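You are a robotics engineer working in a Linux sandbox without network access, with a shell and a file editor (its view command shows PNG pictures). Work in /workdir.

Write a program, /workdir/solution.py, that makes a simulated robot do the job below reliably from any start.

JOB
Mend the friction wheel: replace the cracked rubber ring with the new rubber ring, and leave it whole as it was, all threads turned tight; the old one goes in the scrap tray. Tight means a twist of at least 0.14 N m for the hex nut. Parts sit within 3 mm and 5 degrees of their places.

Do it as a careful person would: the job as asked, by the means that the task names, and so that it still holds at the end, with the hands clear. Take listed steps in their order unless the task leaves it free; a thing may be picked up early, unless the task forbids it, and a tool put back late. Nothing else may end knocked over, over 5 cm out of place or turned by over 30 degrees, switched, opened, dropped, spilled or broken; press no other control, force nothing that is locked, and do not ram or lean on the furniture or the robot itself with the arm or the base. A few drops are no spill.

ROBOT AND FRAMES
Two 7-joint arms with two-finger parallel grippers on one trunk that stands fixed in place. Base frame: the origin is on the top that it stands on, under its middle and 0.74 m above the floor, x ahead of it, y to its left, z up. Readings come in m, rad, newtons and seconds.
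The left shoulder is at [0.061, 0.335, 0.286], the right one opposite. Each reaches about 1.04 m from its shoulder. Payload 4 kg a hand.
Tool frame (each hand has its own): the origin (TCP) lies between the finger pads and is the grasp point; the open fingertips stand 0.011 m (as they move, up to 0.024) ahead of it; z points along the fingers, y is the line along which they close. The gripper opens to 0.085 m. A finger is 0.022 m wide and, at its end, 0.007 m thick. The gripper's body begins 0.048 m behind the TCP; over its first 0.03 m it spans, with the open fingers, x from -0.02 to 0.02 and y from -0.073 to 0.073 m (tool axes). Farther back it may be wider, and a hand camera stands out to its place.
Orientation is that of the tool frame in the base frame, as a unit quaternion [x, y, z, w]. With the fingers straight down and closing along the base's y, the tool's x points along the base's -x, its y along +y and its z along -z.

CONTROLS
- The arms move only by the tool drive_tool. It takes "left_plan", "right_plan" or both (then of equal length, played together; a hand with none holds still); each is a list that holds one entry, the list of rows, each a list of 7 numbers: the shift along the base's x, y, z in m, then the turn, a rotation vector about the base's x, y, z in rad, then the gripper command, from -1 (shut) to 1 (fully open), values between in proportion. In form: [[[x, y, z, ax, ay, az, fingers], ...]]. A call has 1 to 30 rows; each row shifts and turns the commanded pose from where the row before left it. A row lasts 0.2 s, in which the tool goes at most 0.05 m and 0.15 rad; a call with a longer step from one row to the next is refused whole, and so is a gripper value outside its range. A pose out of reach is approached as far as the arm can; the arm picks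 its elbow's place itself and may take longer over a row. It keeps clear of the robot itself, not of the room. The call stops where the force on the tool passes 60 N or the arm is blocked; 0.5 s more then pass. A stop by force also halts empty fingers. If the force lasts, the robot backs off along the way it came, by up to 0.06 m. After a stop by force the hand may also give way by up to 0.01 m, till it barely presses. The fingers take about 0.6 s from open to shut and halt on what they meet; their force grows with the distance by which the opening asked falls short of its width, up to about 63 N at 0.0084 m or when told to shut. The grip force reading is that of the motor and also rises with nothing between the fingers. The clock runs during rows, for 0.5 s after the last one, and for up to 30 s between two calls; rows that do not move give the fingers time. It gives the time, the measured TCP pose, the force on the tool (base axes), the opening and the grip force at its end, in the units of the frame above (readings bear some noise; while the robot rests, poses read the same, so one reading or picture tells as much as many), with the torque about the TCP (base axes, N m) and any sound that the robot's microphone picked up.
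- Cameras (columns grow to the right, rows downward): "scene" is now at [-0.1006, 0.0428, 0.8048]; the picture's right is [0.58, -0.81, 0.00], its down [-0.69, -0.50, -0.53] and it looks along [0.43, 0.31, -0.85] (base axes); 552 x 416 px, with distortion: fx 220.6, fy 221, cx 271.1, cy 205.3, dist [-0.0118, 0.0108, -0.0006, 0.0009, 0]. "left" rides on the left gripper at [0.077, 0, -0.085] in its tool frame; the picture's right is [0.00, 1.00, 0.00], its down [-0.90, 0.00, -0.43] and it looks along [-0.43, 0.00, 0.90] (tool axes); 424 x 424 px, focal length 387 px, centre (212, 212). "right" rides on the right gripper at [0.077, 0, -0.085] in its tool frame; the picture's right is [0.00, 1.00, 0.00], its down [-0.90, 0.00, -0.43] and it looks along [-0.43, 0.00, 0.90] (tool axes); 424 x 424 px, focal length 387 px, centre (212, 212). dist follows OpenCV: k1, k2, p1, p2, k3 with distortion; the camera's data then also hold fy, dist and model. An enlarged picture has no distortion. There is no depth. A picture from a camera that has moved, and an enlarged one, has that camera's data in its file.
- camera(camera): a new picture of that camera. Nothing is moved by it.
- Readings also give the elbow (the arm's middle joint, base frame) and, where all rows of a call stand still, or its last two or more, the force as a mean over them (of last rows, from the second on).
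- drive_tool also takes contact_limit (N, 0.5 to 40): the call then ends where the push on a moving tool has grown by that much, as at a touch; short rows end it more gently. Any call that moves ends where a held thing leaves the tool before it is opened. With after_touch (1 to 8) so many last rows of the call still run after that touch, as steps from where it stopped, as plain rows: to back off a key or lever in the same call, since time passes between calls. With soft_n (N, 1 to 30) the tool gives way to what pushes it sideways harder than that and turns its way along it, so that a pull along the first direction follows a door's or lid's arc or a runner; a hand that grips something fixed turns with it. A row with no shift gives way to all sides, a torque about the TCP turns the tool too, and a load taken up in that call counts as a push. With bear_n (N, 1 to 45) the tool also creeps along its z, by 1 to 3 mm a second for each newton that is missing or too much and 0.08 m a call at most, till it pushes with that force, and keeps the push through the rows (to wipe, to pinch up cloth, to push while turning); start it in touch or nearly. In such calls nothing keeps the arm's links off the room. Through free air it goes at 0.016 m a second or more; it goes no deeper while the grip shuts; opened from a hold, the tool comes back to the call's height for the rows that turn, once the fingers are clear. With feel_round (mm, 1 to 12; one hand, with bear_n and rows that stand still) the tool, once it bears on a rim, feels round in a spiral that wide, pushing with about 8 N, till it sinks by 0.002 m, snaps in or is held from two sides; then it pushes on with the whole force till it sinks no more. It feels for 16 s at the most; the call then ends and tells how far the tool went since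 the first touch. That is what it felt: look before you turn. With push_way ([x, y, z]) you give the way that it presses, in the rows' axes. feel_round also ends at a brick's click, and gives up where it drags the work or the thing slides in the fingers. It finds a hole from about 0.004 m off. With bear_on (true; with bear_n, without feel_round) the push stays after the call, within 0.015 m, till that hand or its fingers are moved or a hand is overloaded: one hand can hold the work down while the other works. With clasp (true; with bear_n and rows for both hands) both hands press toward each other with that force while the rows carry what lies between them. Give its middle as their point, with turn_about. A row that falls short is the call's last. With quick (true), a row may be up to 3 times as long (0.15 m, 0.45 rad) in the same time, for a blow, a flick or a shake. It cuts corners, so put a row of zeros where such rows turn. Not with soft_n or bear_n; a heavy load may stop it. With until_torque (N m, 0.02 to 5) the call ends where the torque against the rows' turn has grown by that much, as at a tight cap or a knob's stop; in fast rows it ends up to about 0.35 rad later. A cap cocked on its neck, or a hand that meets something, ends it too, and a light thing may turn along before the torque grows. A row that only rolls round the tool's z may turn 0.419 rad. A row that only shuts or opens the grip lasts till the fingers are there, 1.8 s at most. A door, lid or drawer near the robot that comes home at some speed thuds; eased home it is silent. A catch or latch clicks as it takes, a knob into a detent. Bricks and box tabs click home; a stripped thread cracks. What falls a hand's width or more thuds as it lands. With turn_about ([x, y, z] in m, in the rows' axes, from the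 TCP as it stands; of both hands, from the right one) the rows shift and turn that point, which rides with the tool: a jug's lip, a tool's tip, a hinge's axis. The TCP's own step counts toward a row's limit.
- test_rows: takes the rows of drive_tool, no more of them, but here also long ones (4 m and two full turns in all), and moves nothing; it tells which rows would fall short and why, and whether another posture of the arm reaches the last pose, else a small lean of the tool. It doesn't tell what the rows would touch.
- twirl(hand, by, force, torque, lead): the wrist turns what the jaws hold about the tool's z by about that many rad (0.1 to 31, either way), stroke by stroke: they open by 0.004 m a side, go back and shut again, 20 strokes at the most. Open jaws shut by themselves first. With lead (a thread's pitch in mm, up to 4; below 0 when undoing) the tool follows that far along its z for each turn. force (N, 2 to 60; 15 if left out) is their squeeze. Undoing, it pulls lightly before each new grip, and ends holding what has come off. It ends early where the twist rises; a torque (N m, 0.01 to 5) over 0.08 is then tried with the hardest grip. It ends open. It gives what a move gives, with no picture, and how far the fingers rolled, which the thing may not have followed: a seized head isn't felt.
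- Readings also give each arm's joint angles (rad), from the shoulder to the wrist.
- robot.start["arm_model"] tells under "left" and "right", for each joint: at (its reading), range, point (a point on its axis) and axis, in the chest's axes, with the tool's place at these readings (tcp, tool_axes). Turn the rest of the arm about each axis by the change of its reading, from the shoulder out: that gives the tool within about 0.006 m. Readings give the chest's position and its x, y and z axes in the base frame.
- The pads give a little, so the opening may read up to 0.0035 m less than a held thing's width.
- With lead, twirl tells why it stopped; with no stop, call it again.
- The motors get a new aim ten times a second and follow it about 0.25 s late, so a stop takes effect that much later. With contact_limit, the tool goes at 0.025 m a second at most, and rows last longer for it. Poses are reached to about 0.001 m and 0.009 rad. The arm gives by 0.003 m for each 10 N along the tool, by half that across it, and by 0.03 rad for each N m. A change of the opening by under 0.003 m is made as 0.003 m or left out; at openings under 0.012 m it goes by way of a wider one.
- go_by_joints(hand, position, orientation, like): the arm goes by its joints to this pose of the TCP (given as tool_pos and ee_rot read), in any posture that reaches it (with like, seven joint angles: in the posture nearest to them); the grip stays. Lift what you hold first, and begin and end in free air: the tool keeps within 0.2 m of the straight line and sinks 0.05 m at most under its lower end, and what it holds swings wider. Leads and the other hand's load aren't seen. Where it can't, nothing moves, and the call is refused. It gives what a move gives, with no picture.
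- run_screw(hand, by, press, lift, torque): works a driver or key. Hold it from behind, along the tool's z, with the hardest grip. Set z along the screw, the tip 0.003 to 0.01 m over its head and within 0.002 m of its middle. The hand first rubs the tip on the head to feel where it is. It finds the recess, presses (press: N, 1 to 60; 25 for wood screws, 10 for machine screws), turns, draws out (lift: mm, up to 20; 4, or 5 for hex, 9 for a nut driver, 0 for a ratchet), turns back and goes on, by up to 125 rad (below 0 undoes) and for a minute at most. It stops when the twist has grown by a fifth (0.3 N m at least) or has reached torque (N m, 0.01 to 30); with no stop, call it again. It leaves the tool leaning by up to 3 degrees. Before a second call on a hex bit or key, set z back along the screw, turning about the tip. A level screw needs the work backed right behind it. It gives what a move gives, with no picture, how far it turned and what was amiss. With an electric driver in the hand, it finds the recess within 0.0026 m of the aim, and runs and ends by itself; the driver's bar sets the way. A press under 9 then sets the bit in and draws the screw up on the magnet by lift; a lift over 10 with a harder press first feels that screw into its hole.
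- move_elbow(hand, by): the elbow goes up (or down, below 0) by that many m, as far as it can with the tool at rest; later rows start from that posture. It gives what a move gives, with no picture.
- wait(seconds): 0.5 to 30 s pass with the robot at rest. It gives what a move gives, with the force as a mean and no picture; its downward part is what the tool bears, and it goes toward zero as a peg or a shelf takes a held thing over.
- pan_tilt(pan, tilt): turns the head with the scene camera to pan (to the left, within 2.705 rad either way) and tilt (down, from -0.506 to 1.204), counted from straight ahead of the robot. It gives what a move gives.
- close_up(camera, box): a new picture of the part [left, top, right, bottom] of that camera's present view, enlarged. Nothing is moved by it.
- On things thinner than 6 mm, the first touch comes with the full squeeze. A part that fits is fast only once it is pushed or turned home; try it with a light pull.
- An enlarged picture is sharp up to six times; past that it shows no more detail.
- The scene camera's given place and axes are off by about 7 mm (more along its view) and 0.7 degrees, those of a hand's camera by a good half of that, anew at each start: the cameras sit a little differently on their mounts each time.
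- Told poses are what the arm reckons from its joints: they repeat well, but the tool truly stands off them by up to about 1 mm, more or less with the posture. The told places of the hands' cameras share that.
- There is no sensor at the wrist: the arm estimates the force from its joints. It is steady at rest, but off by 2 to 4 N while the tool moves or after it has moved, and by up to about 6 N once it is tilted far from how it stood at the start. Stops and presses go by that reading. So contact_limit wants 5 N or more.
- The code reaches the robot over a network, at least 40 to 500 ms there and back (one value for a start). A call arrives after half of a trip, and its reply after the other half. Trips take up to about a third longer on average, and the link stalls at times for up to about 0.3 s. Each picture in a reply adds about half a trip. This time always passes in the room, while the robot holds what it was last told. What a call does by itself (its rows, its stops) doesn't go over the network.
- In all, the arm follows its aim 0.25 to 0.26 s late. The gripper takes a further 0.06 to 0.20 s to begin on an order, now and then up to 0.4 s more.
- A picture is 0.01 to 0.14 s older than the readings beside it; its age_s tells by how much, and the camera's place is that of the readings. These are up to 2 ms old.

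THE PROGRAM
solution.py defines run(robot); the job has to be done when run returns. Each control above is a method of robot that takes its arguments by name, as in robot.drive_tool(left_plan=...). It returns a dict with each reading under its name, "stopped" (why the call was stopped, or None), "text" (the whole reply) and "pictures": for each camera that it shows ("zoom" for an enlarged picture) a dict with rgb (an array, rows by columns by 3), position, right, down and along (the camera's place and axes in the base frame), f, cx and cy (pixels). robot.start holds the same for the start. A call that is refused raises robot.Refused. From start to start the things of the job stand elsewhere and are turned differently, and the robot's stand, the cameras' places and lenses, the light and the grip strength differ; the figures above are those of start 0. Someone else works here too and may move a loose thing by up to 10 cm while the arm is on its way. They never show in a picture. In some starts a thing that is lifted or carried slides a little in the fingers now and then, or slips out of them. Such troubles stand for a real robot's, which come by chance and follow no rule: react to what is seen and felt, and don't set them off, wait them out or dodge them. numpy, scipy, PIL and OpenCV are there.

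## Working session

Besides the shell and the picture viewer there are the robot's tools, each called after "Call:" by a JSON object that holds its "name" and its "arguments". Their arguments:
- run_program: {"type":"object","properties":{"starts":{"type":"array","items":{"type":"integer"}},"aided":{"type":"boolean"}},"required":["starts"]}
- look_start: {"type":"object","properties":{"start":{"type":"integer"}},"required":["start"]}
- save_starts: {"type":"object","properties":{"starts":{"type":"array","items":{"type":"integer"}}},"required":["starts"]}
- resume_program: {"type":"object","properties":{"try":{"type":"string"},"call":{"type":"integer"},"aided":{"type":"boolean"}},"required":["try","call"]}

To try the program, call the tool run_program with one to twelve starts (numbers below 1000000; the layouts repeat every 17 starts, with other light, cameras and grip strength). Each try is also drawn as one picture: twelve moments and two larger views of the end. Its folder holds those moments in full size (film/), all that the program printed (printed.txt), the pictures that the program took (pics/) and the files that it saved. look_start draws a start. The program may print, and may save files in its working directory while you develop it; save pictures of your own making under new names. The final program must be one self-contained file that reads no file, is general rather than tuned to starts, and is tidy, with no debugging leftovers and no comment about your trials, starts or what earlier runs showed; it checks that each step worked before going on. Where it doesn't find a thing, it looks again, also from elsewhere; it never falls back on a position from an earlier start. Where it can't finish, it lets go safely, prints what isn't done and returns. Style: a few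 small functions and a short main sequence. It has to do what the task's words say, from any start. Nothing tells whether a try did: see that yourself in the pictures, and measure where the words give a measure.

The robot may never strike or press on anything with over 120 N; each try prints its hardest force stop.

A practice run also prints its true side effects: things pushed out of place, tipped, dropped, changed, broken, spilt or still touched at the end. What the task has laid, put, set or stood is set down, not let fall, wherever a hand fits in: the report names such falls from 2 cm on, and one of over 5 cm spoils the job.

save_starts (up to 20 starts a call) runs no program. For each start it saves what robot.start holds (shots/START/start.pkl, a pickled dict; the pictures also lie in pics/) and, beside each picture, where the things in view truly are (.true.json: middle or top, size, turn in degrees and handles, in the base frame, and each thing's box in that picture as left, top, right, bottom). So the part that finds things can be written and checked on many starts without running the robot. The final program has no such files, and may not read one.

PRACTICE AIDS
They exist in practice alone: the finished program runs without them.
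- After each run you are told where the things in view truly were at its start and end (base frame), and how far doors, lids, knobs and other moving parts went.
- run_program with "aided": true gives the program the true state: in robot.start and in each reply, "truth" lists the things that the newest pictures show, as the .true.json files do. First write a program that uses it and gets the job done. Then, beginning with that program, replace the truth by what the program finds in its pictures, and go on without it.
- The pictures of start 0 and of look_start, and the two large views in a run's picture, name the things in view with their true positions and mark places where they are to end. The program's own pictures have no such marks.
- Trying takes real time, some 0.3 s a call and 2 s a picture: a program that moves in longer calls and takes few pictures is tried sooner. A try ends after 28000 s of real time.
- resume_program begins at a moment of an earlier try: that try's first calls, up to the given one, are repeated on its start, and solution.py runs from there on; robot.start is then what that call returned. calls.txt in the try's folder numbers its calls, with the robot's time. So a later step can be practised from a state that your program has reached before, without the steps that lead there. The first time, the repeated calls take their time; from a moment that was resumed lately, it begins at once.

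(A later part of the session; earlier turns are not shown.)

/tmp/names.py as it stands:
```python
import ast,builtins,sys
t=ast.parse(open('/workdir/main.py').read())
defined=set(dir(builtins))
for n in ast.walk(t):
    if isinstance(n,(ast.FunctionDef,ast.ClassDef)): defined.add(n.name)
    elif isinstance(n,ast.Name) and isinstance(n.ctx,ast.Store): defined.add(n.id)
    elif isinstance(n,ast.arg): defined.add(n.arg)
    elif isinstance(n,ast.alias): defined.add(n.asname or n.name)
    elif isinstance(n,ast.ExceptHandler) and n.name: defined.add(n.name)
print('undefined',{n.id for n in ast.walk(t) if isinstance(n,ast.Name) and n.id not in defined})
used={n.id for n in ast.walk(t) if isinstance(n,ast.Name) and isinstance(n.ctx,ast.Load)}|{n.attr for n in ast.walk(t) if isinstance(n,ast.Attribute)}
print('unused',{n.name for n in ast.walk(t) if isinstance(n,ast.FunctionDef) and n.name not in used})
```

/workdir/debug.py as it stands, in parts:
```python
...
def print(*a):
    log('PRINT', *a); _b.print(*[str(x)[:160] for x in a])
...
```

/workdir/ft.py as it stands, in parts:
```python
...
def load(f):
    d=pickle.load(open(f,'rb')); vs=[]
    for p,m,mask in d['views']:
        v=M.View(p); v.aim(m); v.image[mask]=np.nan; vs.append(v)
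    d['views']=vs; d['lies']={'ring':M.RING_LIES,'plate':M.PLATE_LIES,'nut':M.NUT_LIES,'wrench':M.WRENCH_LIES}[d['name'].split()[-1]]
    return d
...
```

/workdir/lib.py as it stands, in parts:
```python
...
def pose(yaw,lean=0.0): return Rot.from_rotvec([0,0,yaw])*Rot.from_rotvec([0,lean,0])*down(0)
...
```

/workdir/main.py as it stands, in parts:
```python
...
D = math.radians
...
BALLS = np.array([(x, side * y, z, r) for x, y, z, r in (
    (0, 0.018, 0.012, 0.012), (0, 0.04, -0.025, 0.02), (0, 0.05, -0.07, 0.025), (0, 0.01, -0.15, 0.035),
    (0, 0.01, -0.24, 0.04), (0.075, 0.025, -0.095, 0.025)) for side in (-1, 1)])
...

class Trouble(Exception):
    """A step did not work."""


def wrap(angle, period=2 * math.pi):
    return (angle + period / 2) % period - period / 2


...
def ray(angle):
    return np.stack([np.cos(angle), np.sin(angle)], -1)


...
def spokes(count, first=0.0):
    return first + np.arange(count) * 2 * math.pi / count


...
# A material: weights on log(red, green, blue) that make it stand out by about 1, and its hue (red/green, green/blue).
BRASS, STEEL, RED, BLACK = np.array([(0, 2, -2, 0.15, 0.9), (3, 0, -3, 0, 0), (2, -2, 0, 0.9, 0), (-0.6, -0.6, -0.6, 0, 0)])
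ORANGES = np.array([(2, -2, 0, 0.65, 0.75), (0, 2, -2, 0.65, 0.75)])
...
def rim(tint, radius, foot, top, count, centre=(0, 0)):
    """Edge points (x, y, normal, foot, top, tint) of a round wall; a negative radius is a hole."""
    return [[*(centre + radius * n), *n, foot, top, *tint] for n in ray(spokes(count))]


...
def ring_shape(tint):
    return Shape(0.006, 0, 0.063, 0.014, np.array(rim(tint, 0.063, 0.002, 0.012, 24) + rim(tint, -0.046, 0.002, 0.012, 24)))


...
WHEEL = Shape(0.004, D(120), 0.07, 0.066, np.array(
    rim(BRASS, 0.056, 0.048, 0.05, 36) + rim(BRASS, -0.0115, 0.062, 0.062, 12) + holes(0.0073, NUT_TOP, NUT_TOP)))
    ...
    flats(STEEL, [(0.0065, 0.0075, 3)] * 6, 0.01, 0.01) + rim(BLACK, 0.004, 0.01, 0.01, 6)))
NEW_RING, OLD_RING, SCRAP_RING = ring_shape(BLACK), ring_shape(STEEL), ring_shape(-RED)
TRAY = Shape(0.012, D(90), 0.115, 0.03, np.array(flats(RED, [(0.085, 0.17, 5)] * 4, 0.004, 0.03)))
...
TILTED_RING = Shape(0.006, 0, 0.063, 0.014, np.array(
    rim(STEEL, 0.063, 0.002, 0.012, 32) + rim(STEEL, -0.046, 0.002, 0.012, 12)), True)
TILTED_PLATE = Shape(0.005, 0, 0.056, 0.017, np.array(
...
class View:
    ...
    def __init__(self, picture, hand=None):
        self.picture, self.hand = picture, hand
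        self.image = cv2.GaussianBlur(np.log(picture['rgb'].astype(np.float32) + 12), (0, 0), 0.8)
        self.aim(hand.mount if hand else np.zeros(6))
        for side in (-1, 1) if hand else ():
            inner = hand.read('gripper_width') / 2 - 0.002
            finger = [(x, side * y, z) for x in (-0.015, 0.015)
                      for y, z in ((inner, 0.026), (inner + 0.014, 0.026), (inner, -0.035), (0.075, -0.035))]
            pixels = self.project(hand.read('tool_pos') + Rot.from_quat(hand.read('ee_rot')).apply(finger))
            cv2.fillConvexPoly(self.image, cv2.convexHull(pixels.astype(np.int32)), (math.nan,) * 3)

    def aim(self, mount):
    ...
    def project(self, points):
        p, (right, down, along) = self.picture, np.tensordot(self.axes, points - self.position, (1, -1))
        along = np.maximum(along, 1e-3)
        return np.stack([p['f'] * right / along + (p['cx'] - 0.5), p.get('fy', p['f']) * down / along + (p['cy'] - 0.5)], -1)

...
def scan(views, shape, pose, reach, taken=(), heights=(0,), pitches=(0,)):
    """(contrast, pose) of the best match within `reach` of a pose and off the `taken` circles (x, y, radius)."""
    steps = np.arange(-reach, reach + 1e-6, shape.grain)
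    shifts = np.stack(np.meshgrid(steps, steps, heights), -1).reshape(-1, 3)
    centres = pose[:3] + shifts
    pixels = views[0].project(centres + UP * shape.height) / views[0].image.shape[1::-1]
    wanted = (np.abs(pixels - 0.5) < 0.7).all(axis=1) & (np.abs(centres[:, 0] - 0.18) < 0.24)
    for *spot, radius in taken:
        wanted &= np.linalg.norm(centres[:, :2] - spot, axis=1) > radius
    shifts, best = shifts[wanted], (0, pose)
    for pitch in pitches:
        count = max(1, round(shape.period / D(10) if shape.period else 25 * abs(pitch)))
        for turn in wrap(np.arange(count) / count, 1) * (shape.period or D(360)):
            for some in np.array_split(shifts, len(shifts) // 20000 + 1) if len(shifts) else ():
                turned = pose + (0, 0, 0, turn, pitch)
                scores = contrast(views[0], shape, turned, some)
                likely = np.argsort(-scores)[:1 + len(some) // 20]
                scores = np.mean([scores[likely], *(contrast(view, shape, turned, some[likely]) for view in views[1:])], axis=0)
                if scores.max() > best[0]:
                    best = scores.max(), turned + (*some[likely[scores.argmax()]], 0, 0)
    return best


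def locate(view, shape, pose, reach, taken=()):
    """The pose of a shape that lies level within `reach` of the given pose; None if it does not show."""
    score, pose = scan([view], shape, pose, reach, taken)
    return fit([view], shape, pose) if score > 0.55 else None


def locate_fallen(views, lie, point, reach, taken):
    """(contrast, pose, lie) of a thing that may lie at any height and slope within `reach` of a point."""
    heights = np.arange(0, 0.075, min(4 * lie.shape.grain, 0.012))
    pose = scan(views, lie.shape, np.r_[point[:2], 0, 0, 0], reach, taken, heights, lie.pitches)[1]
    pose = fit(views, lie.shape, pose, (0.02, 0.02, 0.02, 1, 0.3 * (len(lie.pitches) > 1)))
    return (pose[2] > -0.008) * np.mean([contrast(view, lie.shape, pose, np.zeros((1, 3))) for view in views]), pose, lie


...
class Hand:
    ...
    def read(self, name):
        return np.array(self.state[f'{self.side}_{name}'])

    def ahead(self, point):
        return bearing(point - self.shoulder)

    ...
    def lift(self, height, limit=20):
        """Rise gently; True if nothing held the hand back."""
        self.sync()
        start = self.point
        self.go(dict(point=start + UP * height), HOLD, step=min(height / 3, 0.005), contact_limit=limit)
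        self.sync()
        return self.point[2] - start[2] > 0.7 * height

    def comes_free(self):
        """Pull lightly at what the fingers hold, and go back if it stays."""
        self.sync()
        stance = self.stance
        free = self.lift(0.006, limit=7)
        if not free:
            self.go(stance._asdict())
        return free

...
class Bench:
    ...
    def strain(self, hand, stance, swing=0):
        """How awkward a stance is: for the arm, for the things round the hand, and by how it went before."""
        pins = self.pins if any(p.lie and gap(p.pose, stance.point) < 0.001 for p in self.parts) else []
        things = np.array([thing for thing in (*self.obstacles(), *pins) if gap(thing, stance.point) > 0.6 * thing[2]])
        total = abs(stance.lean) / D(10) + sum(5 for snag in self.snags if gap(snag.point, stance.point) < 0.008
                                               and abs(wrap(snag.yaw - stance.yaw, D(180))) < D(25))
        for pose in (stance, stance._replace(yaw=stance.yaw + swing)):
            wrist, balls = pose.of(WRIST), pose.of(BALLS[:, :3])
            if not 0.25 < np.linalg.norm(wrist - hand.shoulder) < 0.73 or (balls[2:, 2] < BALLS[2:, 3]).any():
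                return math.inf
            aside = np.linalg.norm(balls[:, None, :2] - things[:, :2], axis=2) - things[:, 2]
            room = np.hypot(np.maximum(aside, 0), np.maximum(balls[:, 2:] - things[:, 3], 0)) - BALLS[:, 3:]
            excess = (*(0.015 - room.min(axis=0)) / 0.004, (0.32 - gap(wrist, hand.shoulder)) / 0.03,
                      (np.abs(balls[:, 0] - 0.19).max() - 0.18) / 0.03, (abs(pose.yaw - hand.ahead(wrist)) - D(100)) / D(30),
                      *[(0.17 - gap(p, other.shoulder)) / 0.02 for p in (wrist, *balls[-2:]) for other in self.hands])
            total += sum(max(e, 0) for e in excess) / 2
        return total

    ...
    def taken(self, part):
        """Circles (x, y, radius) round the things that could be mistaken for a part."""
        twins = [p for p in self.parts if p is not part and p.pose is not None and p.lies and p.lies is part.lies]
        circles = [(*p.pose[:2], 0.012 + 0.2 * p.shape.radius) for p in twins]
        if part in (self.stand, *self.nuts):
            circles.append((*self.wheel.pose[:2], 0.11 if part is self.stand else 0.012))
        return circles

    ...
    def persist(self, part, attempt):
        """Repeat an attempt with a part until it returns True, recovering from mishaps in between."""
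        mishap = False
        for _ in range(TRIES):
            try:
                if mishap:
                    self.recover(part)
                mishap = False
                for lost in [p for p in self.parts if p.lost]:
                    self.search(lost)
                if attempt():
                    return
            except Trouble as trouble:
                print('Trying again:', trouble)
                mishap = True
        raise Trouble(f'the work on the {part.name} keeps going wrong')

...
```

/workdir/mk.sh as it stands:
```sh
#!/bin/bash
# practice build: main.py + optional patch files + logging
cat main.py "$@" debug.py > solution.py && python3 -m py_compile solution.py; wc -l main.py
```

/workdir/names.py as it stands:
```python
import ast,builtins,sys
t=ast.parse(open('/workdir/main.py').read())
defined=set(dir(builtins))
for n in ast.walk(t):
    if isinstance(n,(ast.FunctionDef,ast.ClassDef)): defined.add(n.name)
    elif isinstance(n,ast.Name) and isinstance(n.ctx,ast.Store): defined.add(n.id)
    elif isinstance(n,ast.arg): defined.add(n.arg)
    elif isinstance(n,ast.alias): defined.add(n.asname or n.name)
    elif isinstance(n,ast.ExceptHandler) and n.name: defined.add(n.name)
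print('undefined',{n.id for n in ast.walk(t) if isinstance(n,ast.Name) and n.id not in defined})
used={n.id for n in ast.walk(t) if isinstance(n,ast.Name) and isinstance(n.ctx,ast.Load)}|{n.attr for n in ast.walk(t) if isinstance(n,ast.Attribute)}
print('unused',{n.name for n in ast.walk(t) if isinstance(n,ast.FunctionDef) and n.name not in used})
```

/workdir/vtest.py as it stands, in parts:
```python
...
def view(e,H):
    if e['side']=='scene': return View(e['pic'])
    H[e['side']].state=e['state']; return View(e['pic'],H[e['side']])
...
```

```bash
cd /workdir && cp main.py main_v3.py && python3 - <<'EOF'
s=open('main.py').read()
def rep(a,b,n=1):
    global s
    assert s.count(a)==n,(a,s.count(a)); s=s.replace(a,b)
rep('''class Trouble(Exception):
    """A step did not work."""
''','''class Trouble(Exception):
    """A step did not work."""


class Failure(Exception):
    """A step did not work, however often it was tried."""
''')
rep("raise Trouble(f'the work on the {part.name} keeps going wrong')","raise Failure(f'the work on the {part.name} keeps going wrong')")
rep('''    except Trouble as trouble:
        print('The wheel is not mended:', trouble)''','''    except (Trouble, Failure) as trouble:
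        print('The wheel is not mended:', trouble)''')
rep("free = self.lift(0.006, limit=7)","free = self.lift(0.006, limit=7) or self.lift(0.006, limit=7)")
rep("""            if not 0.25 < np.linalg.norm(wrist - hand.shoulder) < 0.73 or (balls[2:, 2] < BALLS[2:, 3]).any():
""","""            twist = abs(pose.yaw - hand.ahead(wrist))
            if not 0.25 < np.linalg.norm(wrist - hand.shoulder) < 0.73 or twist > D(160) or (balls[2:, 2] < BALLS[2:, 3]).any():
""")
rep("(abs(pose.yaw - hand.ahead(wrist)) - D(100)) / D(30),","(twist - D(100)) / D(30),")
rep("BRASS, STEEL, RED, BLACK = np.array([(0, 2, -2, 0.15, 0.9), (3, 0, -3, 0, 0), (2, -2, 0, 0.9, 0), (-0.6, -0.6, -0.6, 0, 0)])",
"""BRASS, STEEL, RED = np.array([(0, 2, -2, 0.15, 0.9), (5, 0, -5, 0, 0), (2, -2, 0, 0.9, 0)])
GREY, BLACK = np.array([(3, 0, -3, 0, 0), (-0.6, -0.6, -0.6, 0, 0)])""")
rep("ring_shape(STEEL)","ring_shape(GREY)")
rep("rim(STEEL, 0.063, 0.002, 0.012, 32) + rim(STEEL, -0.046","rim(GREY, 0.063, 0.002, 0.012, 32) + rim(GREY, -0.046")
rep("if score > 0.55 else None","if score > 0.5 else None")
rep("""            pixels = self.project(hand.read('tool_pos') + Rot.from_quat(hand.read('ee_rot')).apply(finger))
            cv2.fillConvexPoly(self.image, cv2.convexHull(pixels.astype(np.int32)), (math.nan,) * 3)
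""","""            self.hide(hand.read('tool_pos') + Rot.from_quat(hand.read('ee_rot')).apply(finger))

    def hide(self, corners):
        cv2.fillConvexPoly(self.image, cv2.convexHull(self.project(corners).astype(np.int32)), (math.nan,) * 3)
""")
rep("""    for *spot, radius in taken:""","""    for *spot, radius, _ in taken:""")
rep("off the `taken` circles (x, y, radius).","off the `taken` cylinders.")
rep('''        """Circles (x, y, radius) round the things that could be mistaken for a part."""''','''        """Cylinders (x, y, radius, top) within the things that could be mistaken for a part."""''')
rep("""        circles = [(*p.pose[:2], 0.012 + 0.2 * p.shape.radius) for p in twins]
        if part in (self.stand, *self.nuts):
            circles.append((*self.wheel.pose[:2], 0.11 if part is self.stand else 0.012))
        return circles""","""        cylinders = [(*p.pose[:2], 0.007 + 0.3 * p.shape.radius, p.pose[2] + p.shape.height) for p in twins]
        if part in (self.stand, *self.nuts):
            cylinders.append((*self.wheel.pose[:2], 0.11 if part is self.stand else 0.011, WHEEL.height))
        return cylinders""")
rep("""    heights = np.arange(0, 0.075, min(4 * lie.shape.grain, 0.012))
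""","""    for view in views:
        for *spot, radius, top in taken:
            view.hide(np.c_[spot + radius * ray(spokes(12)), np.full(12, top)])
    heights = np.arange(0, 0.075, min(4 * lie.shape.grain, 0.012))
""")
open('main.py','w').write(s)
EOF
cat > t3.py <<'EOF'
import ft,main as M,numpy as np
for n in (1,3):
    d=ft.load(f'runs/032_start23/fallen_{n}.pkl'); tk=[(*t[:2],0.0094,0.0675) for t in d['taken'][:2]]+[(*d['taken'][2][:2],0.011,0.066)]
    for lie in d['lies']:
        s,p,_=M.locate_fallen(d['views'],lie,d['point'],d['reach'],tk); print(n,round(s,2),p[:3],np.degrees(p[3:]).round())
EOF
python3 t3.py
```

```text
1 0.56 [0.1266 0.1293 0.053 ] [-2.  0.]
1 0.52 [0.1251 0.1295 0.061 ] [-76.   0.]
3 0.52 [0.1264 0.1305 0.0543] [-18.   0.]
3 0.51 [0.141  0.1155 0.0181] [7. 0.]
```

```bash
cd /workdir && echo "
SLIP = dict(nut=0.45, most=1)" > slipn.py && ./mk.sh slipn.py && python3 names.py
```

```text
1102 main.py
undefined set()
unused {'run', '__init__'}
```

Call:
{"name": "run_program", "arguments": {"starts": [23,24,25,27,17,29], "aided": true}}

```text
start 23: the program ran to its end; ended at 2238 s after 1156 calls; force stops 0; side effects: none; picture: runs/033_start23/film.png
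truly, at the start (base frame, m): new rubber ring middle [0.315, 0.055, 0.007], turned 58.0 degrees; side plate middle [0.15, 0.13, 0.056], turned 90.0 degrees; cracked rubber ring middle [0.15, 0.13, 0.04], turned 90.0 degrees; scrap top [0.234, 0.346, 0.004], turned 86.0 degrees; scrap tray middle [0.234, 0.346, 0.015], turned 86.0 degrees
truly, at the end (base frame, m): new rubber ring middle [0.315, 0.055, 0.007], turned 58.0 degrees; side plate middle [0.15, 0.13, 0.056], turned 90.0 degrees; cracked rubber ring middle [0.15, 0.13, 0.04], turned 90.0 degrees; scrap top [0.234, 0.347, 0.004], turned 86.0 degrees; scrap tray middle [0.234, 0.347, 0.015], turned 86.0 degrees
Trying again: the right arm stopped: INJECTED: the held thing left the tool
Trying again: the grip on the third nut failed
Trying again: the left arm stopped: out of reach
Trying again: the left arm stopped: out of reach
Trying again: the left arm stopped: out of reach
Trying again: the grip on the third nut failed
The wheel is not mended: the work on the third nut keeps going wrong

start 24: the program ran to its end; ended at 1018 s after 385 calls; force stops 0; side effects: none; picture: runs/033_start24/film.png
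truly, at the start (base frame, m): new rubber ring middle [0.277, -0.495, 0.007], turned -22.0 degrees; side plate middle [0.2, -0.27, 0.056], turned 90.0 degrees; cracked rubber ring middle [0.2, -0.27, 0.04], turned 90.0 degrees; scrap top [0.194, 0.059, 0.004], turned 72.0 degrees
truly, at the end (base frame, m): new rubber ring middle [0.277, -0.495, 0.007], turned -22.0 degrees; side plate middle [0.2, -0.27, 0.056], turned 90.0 degrees; hex nut middle [0.165, -0.27, 0.055], turned 141.0 degrees; hex nut middle [0.234, -0.251, 0.055], turned 82.0 degrees; hex nut middle [0.217, -0.24, 0.055], turned 141.0 degrees; cracked rubber ring middle [0.2, -0.27, 0.04], turned 90.0 degrees; scrap top [0.194, 0.059, 0.004], turned 72.0 degrees; socket wrench middle [0.109, -0.126, 0.057], turned 81.0 degrees; wrench stand middle [0.11, -0.126, 0.019], turned 80.0 degrees; leaflet middle [-0.144, -0.339, 0.133], turned 90.0 degrees; scrap tray middle [0.194, 0.059, 0.015], turned 72.0 degrees
Trying again: the left arm stopped: INJECTED: the held thing left the tool
Trying again: the right arm stopped: out of reach
Trying again: the right arm stopped: out of reach
Trying again: the right arm stopped: out of reach
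Trying again: the right arm stopped: out of reach
Trying again: the right arm stopped: out of reach
Trying again: the right arm stopped: out of reach
The wheel is not mended: the work on the first nut keeps going wrong
The arm is not drawn back: the right arm stopped: out of reach

start 25: the program ran to its end; ended at 1199 s after 536 calls; force stops 0; side effects: none; picture: runs/033_start25/film.png
truly, at the start (base frame, m): new rubber ring middle [0.321, -0.415, 0.007], turned 73.0 degrees; side plate middle [0.2, -0.32, 0.056], turned 90.0 degrees; cracked rubber ring middle [0.2, -0.32, 0.04], turned 90.0 degrees; scrap top [0.278, -0.138, 0.004], turned 83.0 degrees; scrap tray middle [0.278, -0.138, 0.015], turned 83.0 degrees
truly, at the end (base frame, m): new rubber ring middle [0.321, -0.415, 0.007], turned 73.0 degrees; side plate middle [0.28, 0.101, 0.009], turned 29.0 degrees; cracked rubber ring middle [0.294, -0.213, 0.034], turned 80.0 degrees; scrap top [0.281, -0.139, 0.004], turned 85.0 degrees
Trying again: the left arm stopped: INJECTED: the held thing left the tool
Trying again: the left arm stopped: stopped in row 10 (left hand): the held thing left the tool; the commanded pose is now the measured one
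Trying again: the grip on the cracked ring failed
Trying again: the grip on the cracked ring failed
Trying again: the grip on the cracked ring failed
Trying again: the grip on the cracked ring failed
Trying again: the grip on the cracked ring failed
Trying again: the grip on the cracked ring failed
Trying again: the grip on the cracked ring failed
Trying again: the grip on the cracked ring failed
Trying again: the grip on the cracked ring failed
The wheel is not mended: the work on the cracked ring keeps going wrong

start 27: the program ran to its end; ended at 1678 s after 610 calls; force stops 0; side effects: none; picture: runs/033_start27/film.png
truly, at the start (base frame, m): new rubber ring middle [0.208, 0.237, 0.007], turned 96.0 degrees; side plate middle [0.15, 0.07, 0.056], turned -90.0 degrees; cracked rubber ring middle [0.15, 0.07, 0.04], turned -90.0 degrees; scrap top [0.07, -0.179, 0.004], turned -88.0 degrees; auger grease tin middle [0.579, 0.53, 0.463], turned -89.0 degrees; leaflet middle [0.449, 0.081, 0.133], turned -88.0 degrees; gearbox oil bottle middle [0.579, 0.4, 0.528], turned -107.0 degrees; socket wrench middle [0.255, -0.139, 0.057], turned -63.0 degrees; wrench stand middle [0.255, -0.139, 0.019], turned -63.0 degrees
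truly, at the end (base frame, m): new rubber ring middle [0.149, 0.07, 0.04], turned 82.0 degrees; side plate middle [0.151, 0.07, 0.055], turned -90.0 degrees; hex nut middle [0.185, 0.07, 0.055], turned -115.0 degrees; hex nut middle [0.132, 0.1, 0.055], turned -36.0 degrees; hex nut middle [0.133, 0.04, 0.055], turned -97.0 degrees; cracked rubber ring middle [0.066, -0.176, 0.011], turned -27.0 degrees; scrap top [0.07, -0.179, 0.004], turned -88.0 degrees; socket wrench middle [0.256, -0.14, 0.057], turned -63.0 degrees; wrench stand middle [0.255, -0.139, 0.019], turned -63.0 degrees; auger grease tin middle [0.579, 0.53, 0.463], turned -89.0 degrees; scrap tray middle [0.07, -0.179, 0.015], turned -88.0 degrees; chute slick can middle [0.579, -0.45, 0.514], turned -106.0 degrees; gearbox oil bottle middle [0.579, 0.4, 0.528], turned -107.0 degrees; leaflet middle [0.449, 0.081, 0.133], turned -88.0 degrees
Trying again: the right arm stopped: INJECTED: the held thing left the tool
Trying again: the right arm stopped: stopped in row 5 (right hand): the held thing left the tool; the commanded pose is now the measured one
The wheel is mended.

start 17: the program ran to its end; ended at 2029 s after 823 calls; force stops 0; side effects: none; picture: runs/033_start17/film.png
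truly, at the start (base frame, m): new rubber ring middle [0.259, 0.083, 0.007], turned 17.0 degrees; side plate middle [0.2, 0.28, 0.056], turned 90.0 degrees; cracked rubber ring middle [0.2, 0.28, 0.04], turned 90.0 degrees; scrap tray middle [0.24, 0.617, 0.015], turned 74.0 degrees
truly, at the end (base frame, m): new rubber ring middle [0.2, 0.28, 0.04], turned 28.0 degrees; side plate middle [0.2, 0.28, 0.055], turned 91.0 degrees; hex nut middle [0.165, 0.28, 0.055], turned 80.0 degrees; hex nut middle [0.218, 0.31, 0.055], turned -159.0 degrees; cracked rubber ring middle [0.24, 0.619, 0.011], turned -138.0 degrees; scrap top [0.24, 0.617, 0.004], turned 74.0 degrees; scrap tray middle [0.24, 0.617, 0.015], turned 74.0 degrees; wrench stand middle [0.073, 0.467, 0.019], turned 85.0 degrees
Trying again: the right arm stopped: INJECTED: the held thing left the tool
Trying again: the right arm stopped: INJECTED: the held thing left the tool
Trying again: the right arm stopped: stopped in row 6 (right hand): the held thing left the tool; the commanded pose is now the measured one
Trying again: the right arm stopped: INJECTED: the held thing left the tool
The wheel is mended.

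start 29: the program ran to its end; ended at 1492 s after 614 calls; force stops 0; side effects: none; picture: runs/033_start29/film.png
truly, at the start (base frame, m): new rubber ring middle [0.309, -0.401, 0.007], turned 178.0 degrees; side plate middle [0.2, -0.22, 0.056], turned 90.0 degrees; hex nut middle [0.165, -0.22, 0.055], turned 90.0 degrees; hex nut middle [0.217, -0.19, 0.055], turned 90.0 degrees; cracked rubber ring middle [0.2, -0.22, 0.04], turned 90.0 degrees; scrap top [0.288, 0.053, 0.004], turned 115.0 degrees; scrap tray middle [0.288, 0.053, 0.015], turned 115.0 degrees
truly, at the end (base frame, m): new rubber ring middle [0.201, -0.22, 0.04], turned 66.0 degrees; side plate middle [0.2, -0.22, 0.055], turned -30.0 degrees; hex nut middle [0.165, -0.22, 0.055], turned 82.0 degrees; hex nut middle [0.217, -0.19, 0.055], turned 83.0 degrees; cracked rubber ring middle [0.287, 0.052, 0.011], turned 37.0 degrees; scrap top [0.288, 0.053, 0.004], turned 115.0 degrees; scrap tray middle [0.288, 0.053, 0.015], turned 115.0 degrees
Trying again: the grip on the side plate failed
The wheel is mended.
```

```bash
cd /workdir; for s in 23 24; do echo == $s; grep -n "PRINT\|FALLEN.*close\|FALLEN.* lie0 far\|>> search\|>> find\|INJ\|choose_grip" runs/033_start$s/log.txt | awk '/INJ/{f=1} f' | cut -c1-190 | head -32; done
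```

```text
== 23
347:   #286 drive r t=704 tip [0.1633 0.0561 0.0912] y81 l-0 w0.0085 g0 F [ 0  0 -2] q [ 0.9  0.5 -0.6 -0.3]  INJECTED: the held thing left the tool
348:PRINT Trying again: the right arm stopped: INJECTED: the held thing left the tool
352:>> search  third nut t=706
357:FALLEN 1 third nut lie0 far 0.46 [ 0.153   0.0284 -0.0003] [32.  0.] 6s [([0.153, 0.03, 0.007], -151.0, 90)]
363:FALLEN 3 third nut lie0 close 0.45 [0.097  0.0768 0.0094] [-20.   0.] 0s [([0.153, 0.03, 0.007], -151.0, 90)]
364:FALLEN 4 third nut lie1 close 0.54 [0.095  0.0727 0.0048] [-89.   0.] 0s [([0.153, 0.03, 0.007], -151.0, 90)]
369:FALLEN 5 third nut lie0 far 0.37 [0.2021 0.1071 0.0246] [8. 0.] 6s [([0.28, 0.141, 0.005], -180.0, 0)]
375:FALLEN 7 third nut lie0 close 0.36 [0.2964 0.0357 0.0724] [-13.   0.] 0s [([0.28, 0.141, 0.005], -180.0, 0)]
376:FALLEN 8 third nut lie1 close 0.47 [0.2895 0.0266 0.0574] [-36.   0.] 0s [([0.28, 0.141, 0.005], -180.0, 0)]
381:FALLEN 9 third nut lie0 far 0.36 [ 0.149   0.1841 -0.0014] [11.  0.] 6s [([0.28, 0.141, 0.005], -180.0, 0)]
387:FALLEN 11 third nut lie0 close 0.43 [0.1813 0.1927 0.0694] [-20.   0.] 0s [([0.28, 0.141, 0.005], -180.0, 0)]
388:FALLEN 12 third nut lie1 close 0.48 [0.2038 0.1826 0.0096] [-0.  0.] 0s [([0.28, 0.141, 0.005], -180.0, 0)]
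393:FALLEN 13 third nut lie0 far 0.41 [0.1786 0.1825 0.0379] [-9.  0.] 6s [([0.28, 0.141, 0.005], -180.0, 0)]
409:FALLEN 15 third nut lie0 close 0.41 [ 0.0988  0.1771 -0.0021] [6. 0.] 0s [([0.153, 0.03, 0.007], -151.0, 90)]
410:FALLEN 16 third nut lie1 close 0.51 [0.0954 0.1758 0.0057] [-96.   0.] 0s [([0.153, 0.03, 0.007], -151.0, 90)]
415:FALLEN 17 third nut lie0 far 0.47 [ 0.1003  0.0776 -0.0025] [-36.   0.] 6s [([0.153, 0.03, 0.007], -151.0, 90)]
421:FALLEN 19 third nut lie0 close 0.48 [ 0.0927  0.073  -0.0036] [-26.   0.] 0s [([0.153, 0.03, 0.007], -151.0, 90)]
422:FALLEN 20 third nut lie1 close 0.53 [0.0949 0.0728 0.0044] [-91.   0.] 0s [([0.153, 0.03, 0.007], -151.0, 90)]
427:FALLEN 21 third nut lie0 far 0.39 [0.118  0.0547 0.0735] [0. 0.] 6s [([0.153, 0.03, 0.007], -151.0, 90)]
433:FALLEN 23 third nut lie0 far 0.33 [0.2748 0.008  0.07  ] [-29.   0.] 6s [([0.159, 0.02, 0.005], 60.0, 0)]
435:>> find  third nut t=919
448:<< choose_grip  right third nut  -> (0.5236 0.2094 [0.1457 0.2998 0.    ] y-12 l12)
455:<< choose_grip  right third nut  -> (0.5236 0.0000 [0.2016 0.2643 0.    ] y-5 l0)
462:<< choose_grip  right third nut  -> (0.5236 0.2094 [0.135  0.2753 0.    ] y-16 l12)
471:PRINT Trying again: the grip on the third nut failed
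475:>> search  third nut t=981
502:FALLEN 25 third nut lie0 far 0.39 [0.1772 0.1678 0.0531] [28.  0.] 6s [([0.28, 0.141, 0.005], -180.0, 0)]
545:FALLEN 27 third nut lie0 close 0.24 [0.0397 0.2196 0.0411] [-3.  0.] 0s [([0.153, 0.03, 0.007], -151.0, 90)]
546:FALLEN 28 third nut lie1 close 0.26 [0.03   0.2    0.0728] [-92.   0.] 0s [([0.153, 0.03, 0.007], -151.0, 90)]
555:FALLEN 29 third nut lie0 far 0.43 [ 0.2039  0.1846 -0.0062] [-7.  0.] 6s [([0.28, 0.141, 0.005], -180.0, 0)]
570:FALLEN 31 third nut lie0 far 0.32 [0.1634 0.2974 0.0642] [28.  0.] 6s [([0.28, 0.141, 0.005], -180.0, 0)]
587:FALLEN 33 third nut lie0 far 0.31 [0.113  0.3239 0.0714] [-13.   0.] 6s [([0.28, 0.141, 0.005], -180.0, 0)]
== 24
167:   #136 drive l t=323 tip [ 0.2385 -0.2399  0.0907] y-75 l0 w0.0083 g0 F [ 0 -2  2] q [ 1.1  0.9 -0.3 -0.1]  INJECTED: the held thing left the tool
168:PRINT Trying again: the left arm stopped: INJECTED: the held thing left the tool
172:>> search  first nut t=325
177:FALLEN 1 first nut lie0 far 0.41 [ 0.2335 -0.2505  0.0497] [20.  0.] 6s [([0.234, -0.251, 0.055], 82.0, 0)]
183:FALLEN 3 first nut lie0 far 0.27 [ 0.2678 -0.2363  0.055 ] [-17.   0.] 5s [([0.234, -0.251, 0.055], 82.0, 0)]
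189:FALLEN 5 first nut lie0 far 0.00 [ 0.2548 -0.2137 -0.008 ] [-8.  0.] 6s [([0.234, -0.251, 0.055], 82.0, 0)]
195:FALLEN 7 first nut lie0 far 0.30 [ 0.233  -0.2087  0.0366] [-9.  0.] 6s [([0.217, -0.24, 0.055], 141.0, 0)]
214:FALLEN 9 first nut lie0 far 0.32 [ 0.113  -0.1295  0.0266] [-28.   0.] 6s [([0.165, -0.27, 0.055], 141.0, 0)]
234:FALLEN 11 first nut lie0 far 0.47 [ 0.2694 -0.3773  0.0724] [17.  0.] 6s [([0.234, -0.251, 0.055], 82.0, 0)]
243:FALLEN 13 first nut lie0 close 0.35 [ 0.2553 -0.3263 -0.0065] [5. 0.] 0s [([0.234, -0.251, 0.055], 82.0, 0)]
244:FALLEN 14 first nut lie1 close 0.37 [ 0.2552 -0.3245  0.0037] [-5.  0.] 0s [([0.234, -0.251, 0.055], 82.0, 0)]
254:FALLEN 15 first nut lie0 far 0.40 [ 0.2861 -0.2943  0.0663] [-4.  0.] 6s [([0.234, -0.251, 0.055], 82.0, 0)]
263:FALLEN 17 first nut lie0 close 0.35 [ 0.255  -0.3263 -0.0059] [0. 0.] 0s [([0.234, -0.251, 0.055], 82.0, 0)]
264:FALLEN 18 first nut lie1 close 0.32 [ 0.2538 -0.3254  0.0032] [-88.   0.] 0s [([0.234, -0.251, 0.055], 82.0, 0)]
265:>> find  first nut t=565
278:<< choose_grip  left first nut  -> (0.5236 0.2094 [ 0.1743 -0.2856  0.    ] y-34 l12)
285:<< choose_grip  left first nut  -> (0.5236 0.0000 [ 0.2041 -0.2246  0.    ] y-3 l0)
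291:>> search  first nut t=596
296:FALLEN 19 first nut lie0 far 0.47 [ 0.2334 -0.2504  0.0492] [22.  0.] 6s [([0.234, -0.251, 0.055], 82.0, 0)]
302:FALLEN 21 first nut lie0 close 0.38 [ 0.2336 -0.2502  0.0499] [20.  0.] 0s [([0.234, -0.251, 0.055], 82.0, 0)]
303:FALLEN 22 first nut lie1 close 0.36 [ 0.2375 -0.242   0.0403] [-71.   0.] 0s [([0.234, -0.251, 0.055], 82.0, 0)]
308:FALLEN 23 first nut lie0 far 0.31 [ 0.2568 -0.2141 -0.0052] [-16.   0.] 6s [([0.234, -0.251, 0.055], 82.0, 0)]
314:FALLEN 25 first nut lie0 far 0.00 [ 0.255  -0.2146 -0.0104] [-19.   0.] 6s [([0.234, -0.251, 0.055], 82.0, 0)]
320:FALLEN 27 first nut lie0 far 0.40 [ 0.1032 -0.0865  0.0369] [-8.  0.] 6s [([0.217, -0.24, 0.055], 141.0, 0)]
340:FALLEN 29 first nut lie0 far 0.38 [ 0.0881 -0.1166  0.0341] [-35.   0.] 7s [([0.165, -0.27, 0.055], 141.0, 0)]
360:FALLEN 31 first nut lie0 far 0.39 [ 0.2499 -0.3215 -0.0012] [35.  0.] 6s [([0.234, -0.251, 0.055], 82.0, 0)]
369:FALLEN 33 first nut lie0 close 0.30 [ 0.2568 -0.3271 -0.0001] [9. 0.] 0s [([0.234, -0.251, 0.055], 82.0, 0)]
370:FALLEN 34 first nut lie1 close 0.33 [ 0.2549 -0.3238  0.0057] [-3.  0.] 0s [([0.234, -0.251, 0.055], 82.0, 0)]
375:FALLEN 35 first nut lie0 far 0.40 [ 0.2334 -0.2503  0.0493] [22.  0.] 6s [([0.234, -0.251, 0.055], 82.0, 0)]
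377:>> find  first nut t=812
390:<< choose_grip  left first nut  -> (0.5236 0.0000 [ 0.1748 -0.2778  0.    ] y8 l0)
396:>> search  first nut t=858
```

```bash
cd /workdir && cat > pv.py <<'EOF'
import sys,numpy as np,cv2,ft,main as M
from PIL import Image
ims=[]
for f in sys.argv[1:]:
    r,n=f.split(':'); d=ft.load(f'runs/{r}/fallen_{n}.pkl')
    for v in d['views']:
        im=np.ascontiguousarray(v.picture['rgb'].astype(np.uint8))
        cv2.putText(im,f,(3,14),0,0.45,(255,255,0),1); ims.append(im)
while len(ims)%4: ims.append(ims[0]*0)
Image.fromarray(np.vstack([np.hstack(ims[i:i+4]) for i in range(0,len(ims),4)])).save('/tmp/m.png')
EOF
for s in 25 27 17; do echo == $s; grep -n "PRINT\|FALLEN\|>> find\|INJ" runs/033_start$s/log.txt | cut -c1-170 | head -24; done; python3 pv.py 033_start23:1 033_start24:1 033_start24:21 033_start27:1
```

```text
== 25
392:   #324 drive l t=792 tip [ 0.1634 -0.1527  0.1332] y-12 l12 w0.0084 g0 F [ 0 -1  1] q [ 1.6  0.7  0.6 -0.6]  INJECTED: the held thing left the tool heard: thud
393:PRINT Trying again: the left arm stopped: INJECTED: the held thing left the tool
402:FALLEN 1 third nut lie0 far 0.76 [ 0.165  -0.186   0.0007] [-34.   0.] 6s [([0.164, -0.184, 0.005], 85.0, 0)]
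403:FALLEN 2 third nut lie1 far 0.66 [ 0.1659 -0.1872  0.0107] [-60.   0.] 13s [([0.164, -0.184, 0.005], 85.0, 0)]
408:FALLEN 3 third nut lie0 close 0.70 [ 0.1649 -0.1854  0.0006] [-34.   0.] 0s [([0.164, -0.184, 0.005], 85.0, 0)]
409:FALLEN 4 third nut lie1 close 0.68 [ 0.1646 -0.1858  0.011 ] [48.  0.] 0s [([0.164, -0.184, 0.005], 85.0, 0)]
452:>> find  scrap tray t=882
473:PRINT Trying again: the left arm stopped: stopped in row 10 (left hand): the held thing left the tool; the commanded pose is now the measured one
482:FALLEN 5 cracked ring lie0 far 0.63 [ 0.2807 -0.2204  0.0371] [119.  23.] 4s [([0.279, -0.216, 0.036], 78.0, 25)]
487:FALLEN 6 cracked ring lie0 close 0.74 [ 0.2805 -0.221   0.0321] [108.  24.] 2s [([0.279, -0.216, 0.036], 78.0, 25)]
494:PRINT Trying again: the grip on the cracked ring failed
503:FALLEN 7 cracked ring lie0 far 0.70 [ 0.2809 -0.2201  0.0343] [113.  23.] 5s [([0.279, -0.215, 0.035], 78.0, 25)]
508:FALLEN 8 cracked ring lie0 close 0.80 [ 0.2802 -0.22    0.0304] [103.  24.] 2s [([0.279, -0.215, 0.035], 78.0, 25)]
515:PRINT Trying again: the grip on the cracked ring failed
524:FALLEN 9 cracked ring lie0 far 0.70 [ 0.2813 -0.219   0.0337] [113.  22.] 5s [([0.279, -0.214, 0.035], 78.0, 24)]
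529:FALLEN 10 cracked ring lie0 close 0.81 [ 0.28   -0.219   0.0293] [102.  23.] 2s [([0.279, -0.214, 0.035], 78.0, 24)]
536:PRINT Trying again: the grip on the cracked ring failed
545:FALLEN 11 cracked ring lie0 far 0.68 [ 0.285  -0.2192  0.0344] [115.  22.] 5s [([0.283, -0.215, 0.035], 78.0, 24)]
550:FALLEN 12 cracked ring lie0 close 0.77 [ 0.2845 -0.2192  0.0308] [106.  23.] 2s [([0.283, -0.215, 0.035], 78.0, 24)]
557:PRINT Trying again: the grip on the cracked ring failed
566:FALLEN 13 cracked ring lie0 far 0.72 [ 0.2869 -0.2188  0.0327] [112.  22.] 5s [([0.285, -0.214, 0.035], 79.0, 24)]
571:FALLEN 14 cracked ring lie0 close 0.80 [ 0.286  -0.2188  0.0291] [104.  23.] 1s [([0.285, -0.214, 0.035], 79.0, 24)]
578:PRINT Trying again: the grip on the cracked ring failed
587:FALLEN 15 cracked ring lie0 far 0.72 [ 0.2869 -0.2184  0.0321] [113.  22.] 4s [([0.285, -0.214, 0.034], 78.0, 24)]
== 27
259:   #214 drive r t=592 tip [0.1814 0.0931 0.0915] y110 l0 w0.0084 g0 F [0 1 2] q [ 0.7  0.8 -0.9 -0. ]  INJECTED: the held thing left the tool
260:PRINT Trying again: the right arm stopped: INJECTED: the held thing left the tool
269:FALLEN 1 second nut lie0 far 0.68 [0.1813 0.0926 0.0495] [20.  0.] 6s [([0.183, 0.094, 0.055], -101.0, 0)]
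270:FALLEN 2 second nut lie1 far 0.72 [0.181  0.0919 0.0575] [-15.   0.] 13s [([0.183, 0.094, 0.055], -101.0, 0)]
275:FALLEN 3 second nut lie0 close 0.71 [0.1814 0.0929 0.0505] [20.  0.] 0s [([0.183, 0.094, 0.055], -101.0, 0)]
276:FALLEN 4 second nut lie1 close 0.68 [0.1814 0.0924 0.0589] [-15.   0.] 0s [([0.183, 0.094, 0.055], -101.0, 0)]
396:PRINT Trying again: the right arm stopped: stopped in row 5 (right hand): the held thing left the tool; the commanded pose is now the measured one
405:FALLEN 5 side plate lie0 far 0.86 [0.1484 0.0688 0.0475] [0. 1.] 5s [([0.15, 0.07, 0.056], -90.0, 0)]
410:FALLEN 6 side plate lie0 close 0.88 [0.1488 0.0688 0.0473] [0. 1.] 1s [([0.15, 0.07, 0.056], -90.0, 0)]
433:>> find  scrap tray t=920
750:PRINT The wheel is mended.
== 17
40:>> find  wrench t=57
237:   #193 drive r t=519 tip [0.2994 0.22   0.0919] y150 l-0 w0.0086 g0 F [-1  0 -2] q [ 0.8  1.  -0.8  1. ]  INJECTED: the held thing left the tool heard: thud
238:PRINT Trying again: the right arm stopped: INJECTED: the held thing left the tool
247:FALLEN 1 first nut lie0 far 0.64 [ 0.2834  0.2246 -0.0005] [-0.  0.] 5s [([0.282, 0.225, 0.005], 120.0, 0)]
248:FALLEN 2 first nut lie1 far 0.62 [0.2823 0.2239 0.0062] [11.  0.] 12s [([0.282, 0.225, 0.005], 120.0, 0)]
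253:FALLEN 3 first nut lie0 close 0.67 [0.2834 0.2246 0.0004] [-0.  0.] 0s [([0.282, 0.225, 0.005], 120.0, 0)]
254:FALLEN 4 first nut lie1 close 0.54 [0.2817 0.2242 0.0049] [-18.   0.] 0s [([0.282, 0.225, 0.005], 120.0, 0)]
453:   #369 drive r t=966 tip [0.1822 0.2695 0.0933] y36 l12 w0.0086 g0 F [ 0  1 -1] q [ 1.1  1.2 -0.8 -1. ]  INJECTED: the held thing left the tool
454:PRINT Trying again: the right arm stopped: INJECTED: the held thing left the tool
468:FALLEN 5 third nut lie0 far 0.78 [0.1668 0.2795 0.0592] [0. 0.] 6s [([0.165, 0.28, 0.062], 120.0, 0)]
469:FALLEN 6 third nut lie1 far 0.48 [0.2533 0.2341 0.0245] [-10.   0.] 12s [([0.298, 0.222, 0.005], 120.0, 0)]
498:FALLEN 7 third nut lie0 close 0.70 [0.1652 0.2789 0.0588] [-2.  0.] 0s [([0.165, 0.28, 0.062], 120.0, 0)]
499:FALLEN 8 third nut lie1 close 0.33 [0.1621 0.2791 0.0585] [12.  0.] 0s [([0.165, 0.28, 0.062], 120.0, 0)]
600:>> find  scrap tray t=1161
647:PRINT Trying again: the right arm stopped: stopped in row 6 (right hand): the held thing left the tool; the commanded pose is now the measured one
656:FALLEN 9 new ring lie0 far 0.83 [ 0.2229  0.1426 -0.0015] [12.  1.] 4s [([0.222, 0.143, 0.007], 13.0, 0)]
661:FALLEN 10 new ring lie0 close 0.83 [ 0.2231  0.1424 -0.0009] [-0.  0.] 2s [([0.222, 0.143, 0.007], 13.0, 0)]
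741:   #590 drive r t=1361 tip [0.2481 0.3013 0.0915] y108 l-0 w0.0086 g0 F [ 1  1 -1] q [ 1.2  1.  -0.3  0.5]  INJECTED: the held thing left the tool
742:PRINT Trying again: the right arm stopped: INJECTED: the held thing left the tool
751:FALLEN 11 second nut lie0 far 0.37 [0.219  0.3088 0.0432] [-51.   0.] 6s [([0.218, 0.25, 0.062], 60.0, 0)]
752:FALLEN 12 second nut lie1 far 0.40 [0.1553 0.3357 0.0144] [2. 0.] 12s [([0.218, 0.25, 0.062], 60.0, 0)]
762:FALLEN 13 second nut lie0 far 0.67 [0.3675 0.3299 0.0031] [18.  0.] 4s [([0.367, 0.331, 0.005], 138.0, 0)]
763:FALLEN 14 second nut lie1 far 0.58 [0.3672 0.331  0.0094] [66.  0.] 9s [([0.367, 0.331, 0.005], 138.0, 0)]
776:FALLEN 15 second nut lie0 close 0.68 [0.3672 0.3303 0.002 ] [18.  0.] 0s [([0.367, 0.331, 0.005], 138.0, 0)]
```

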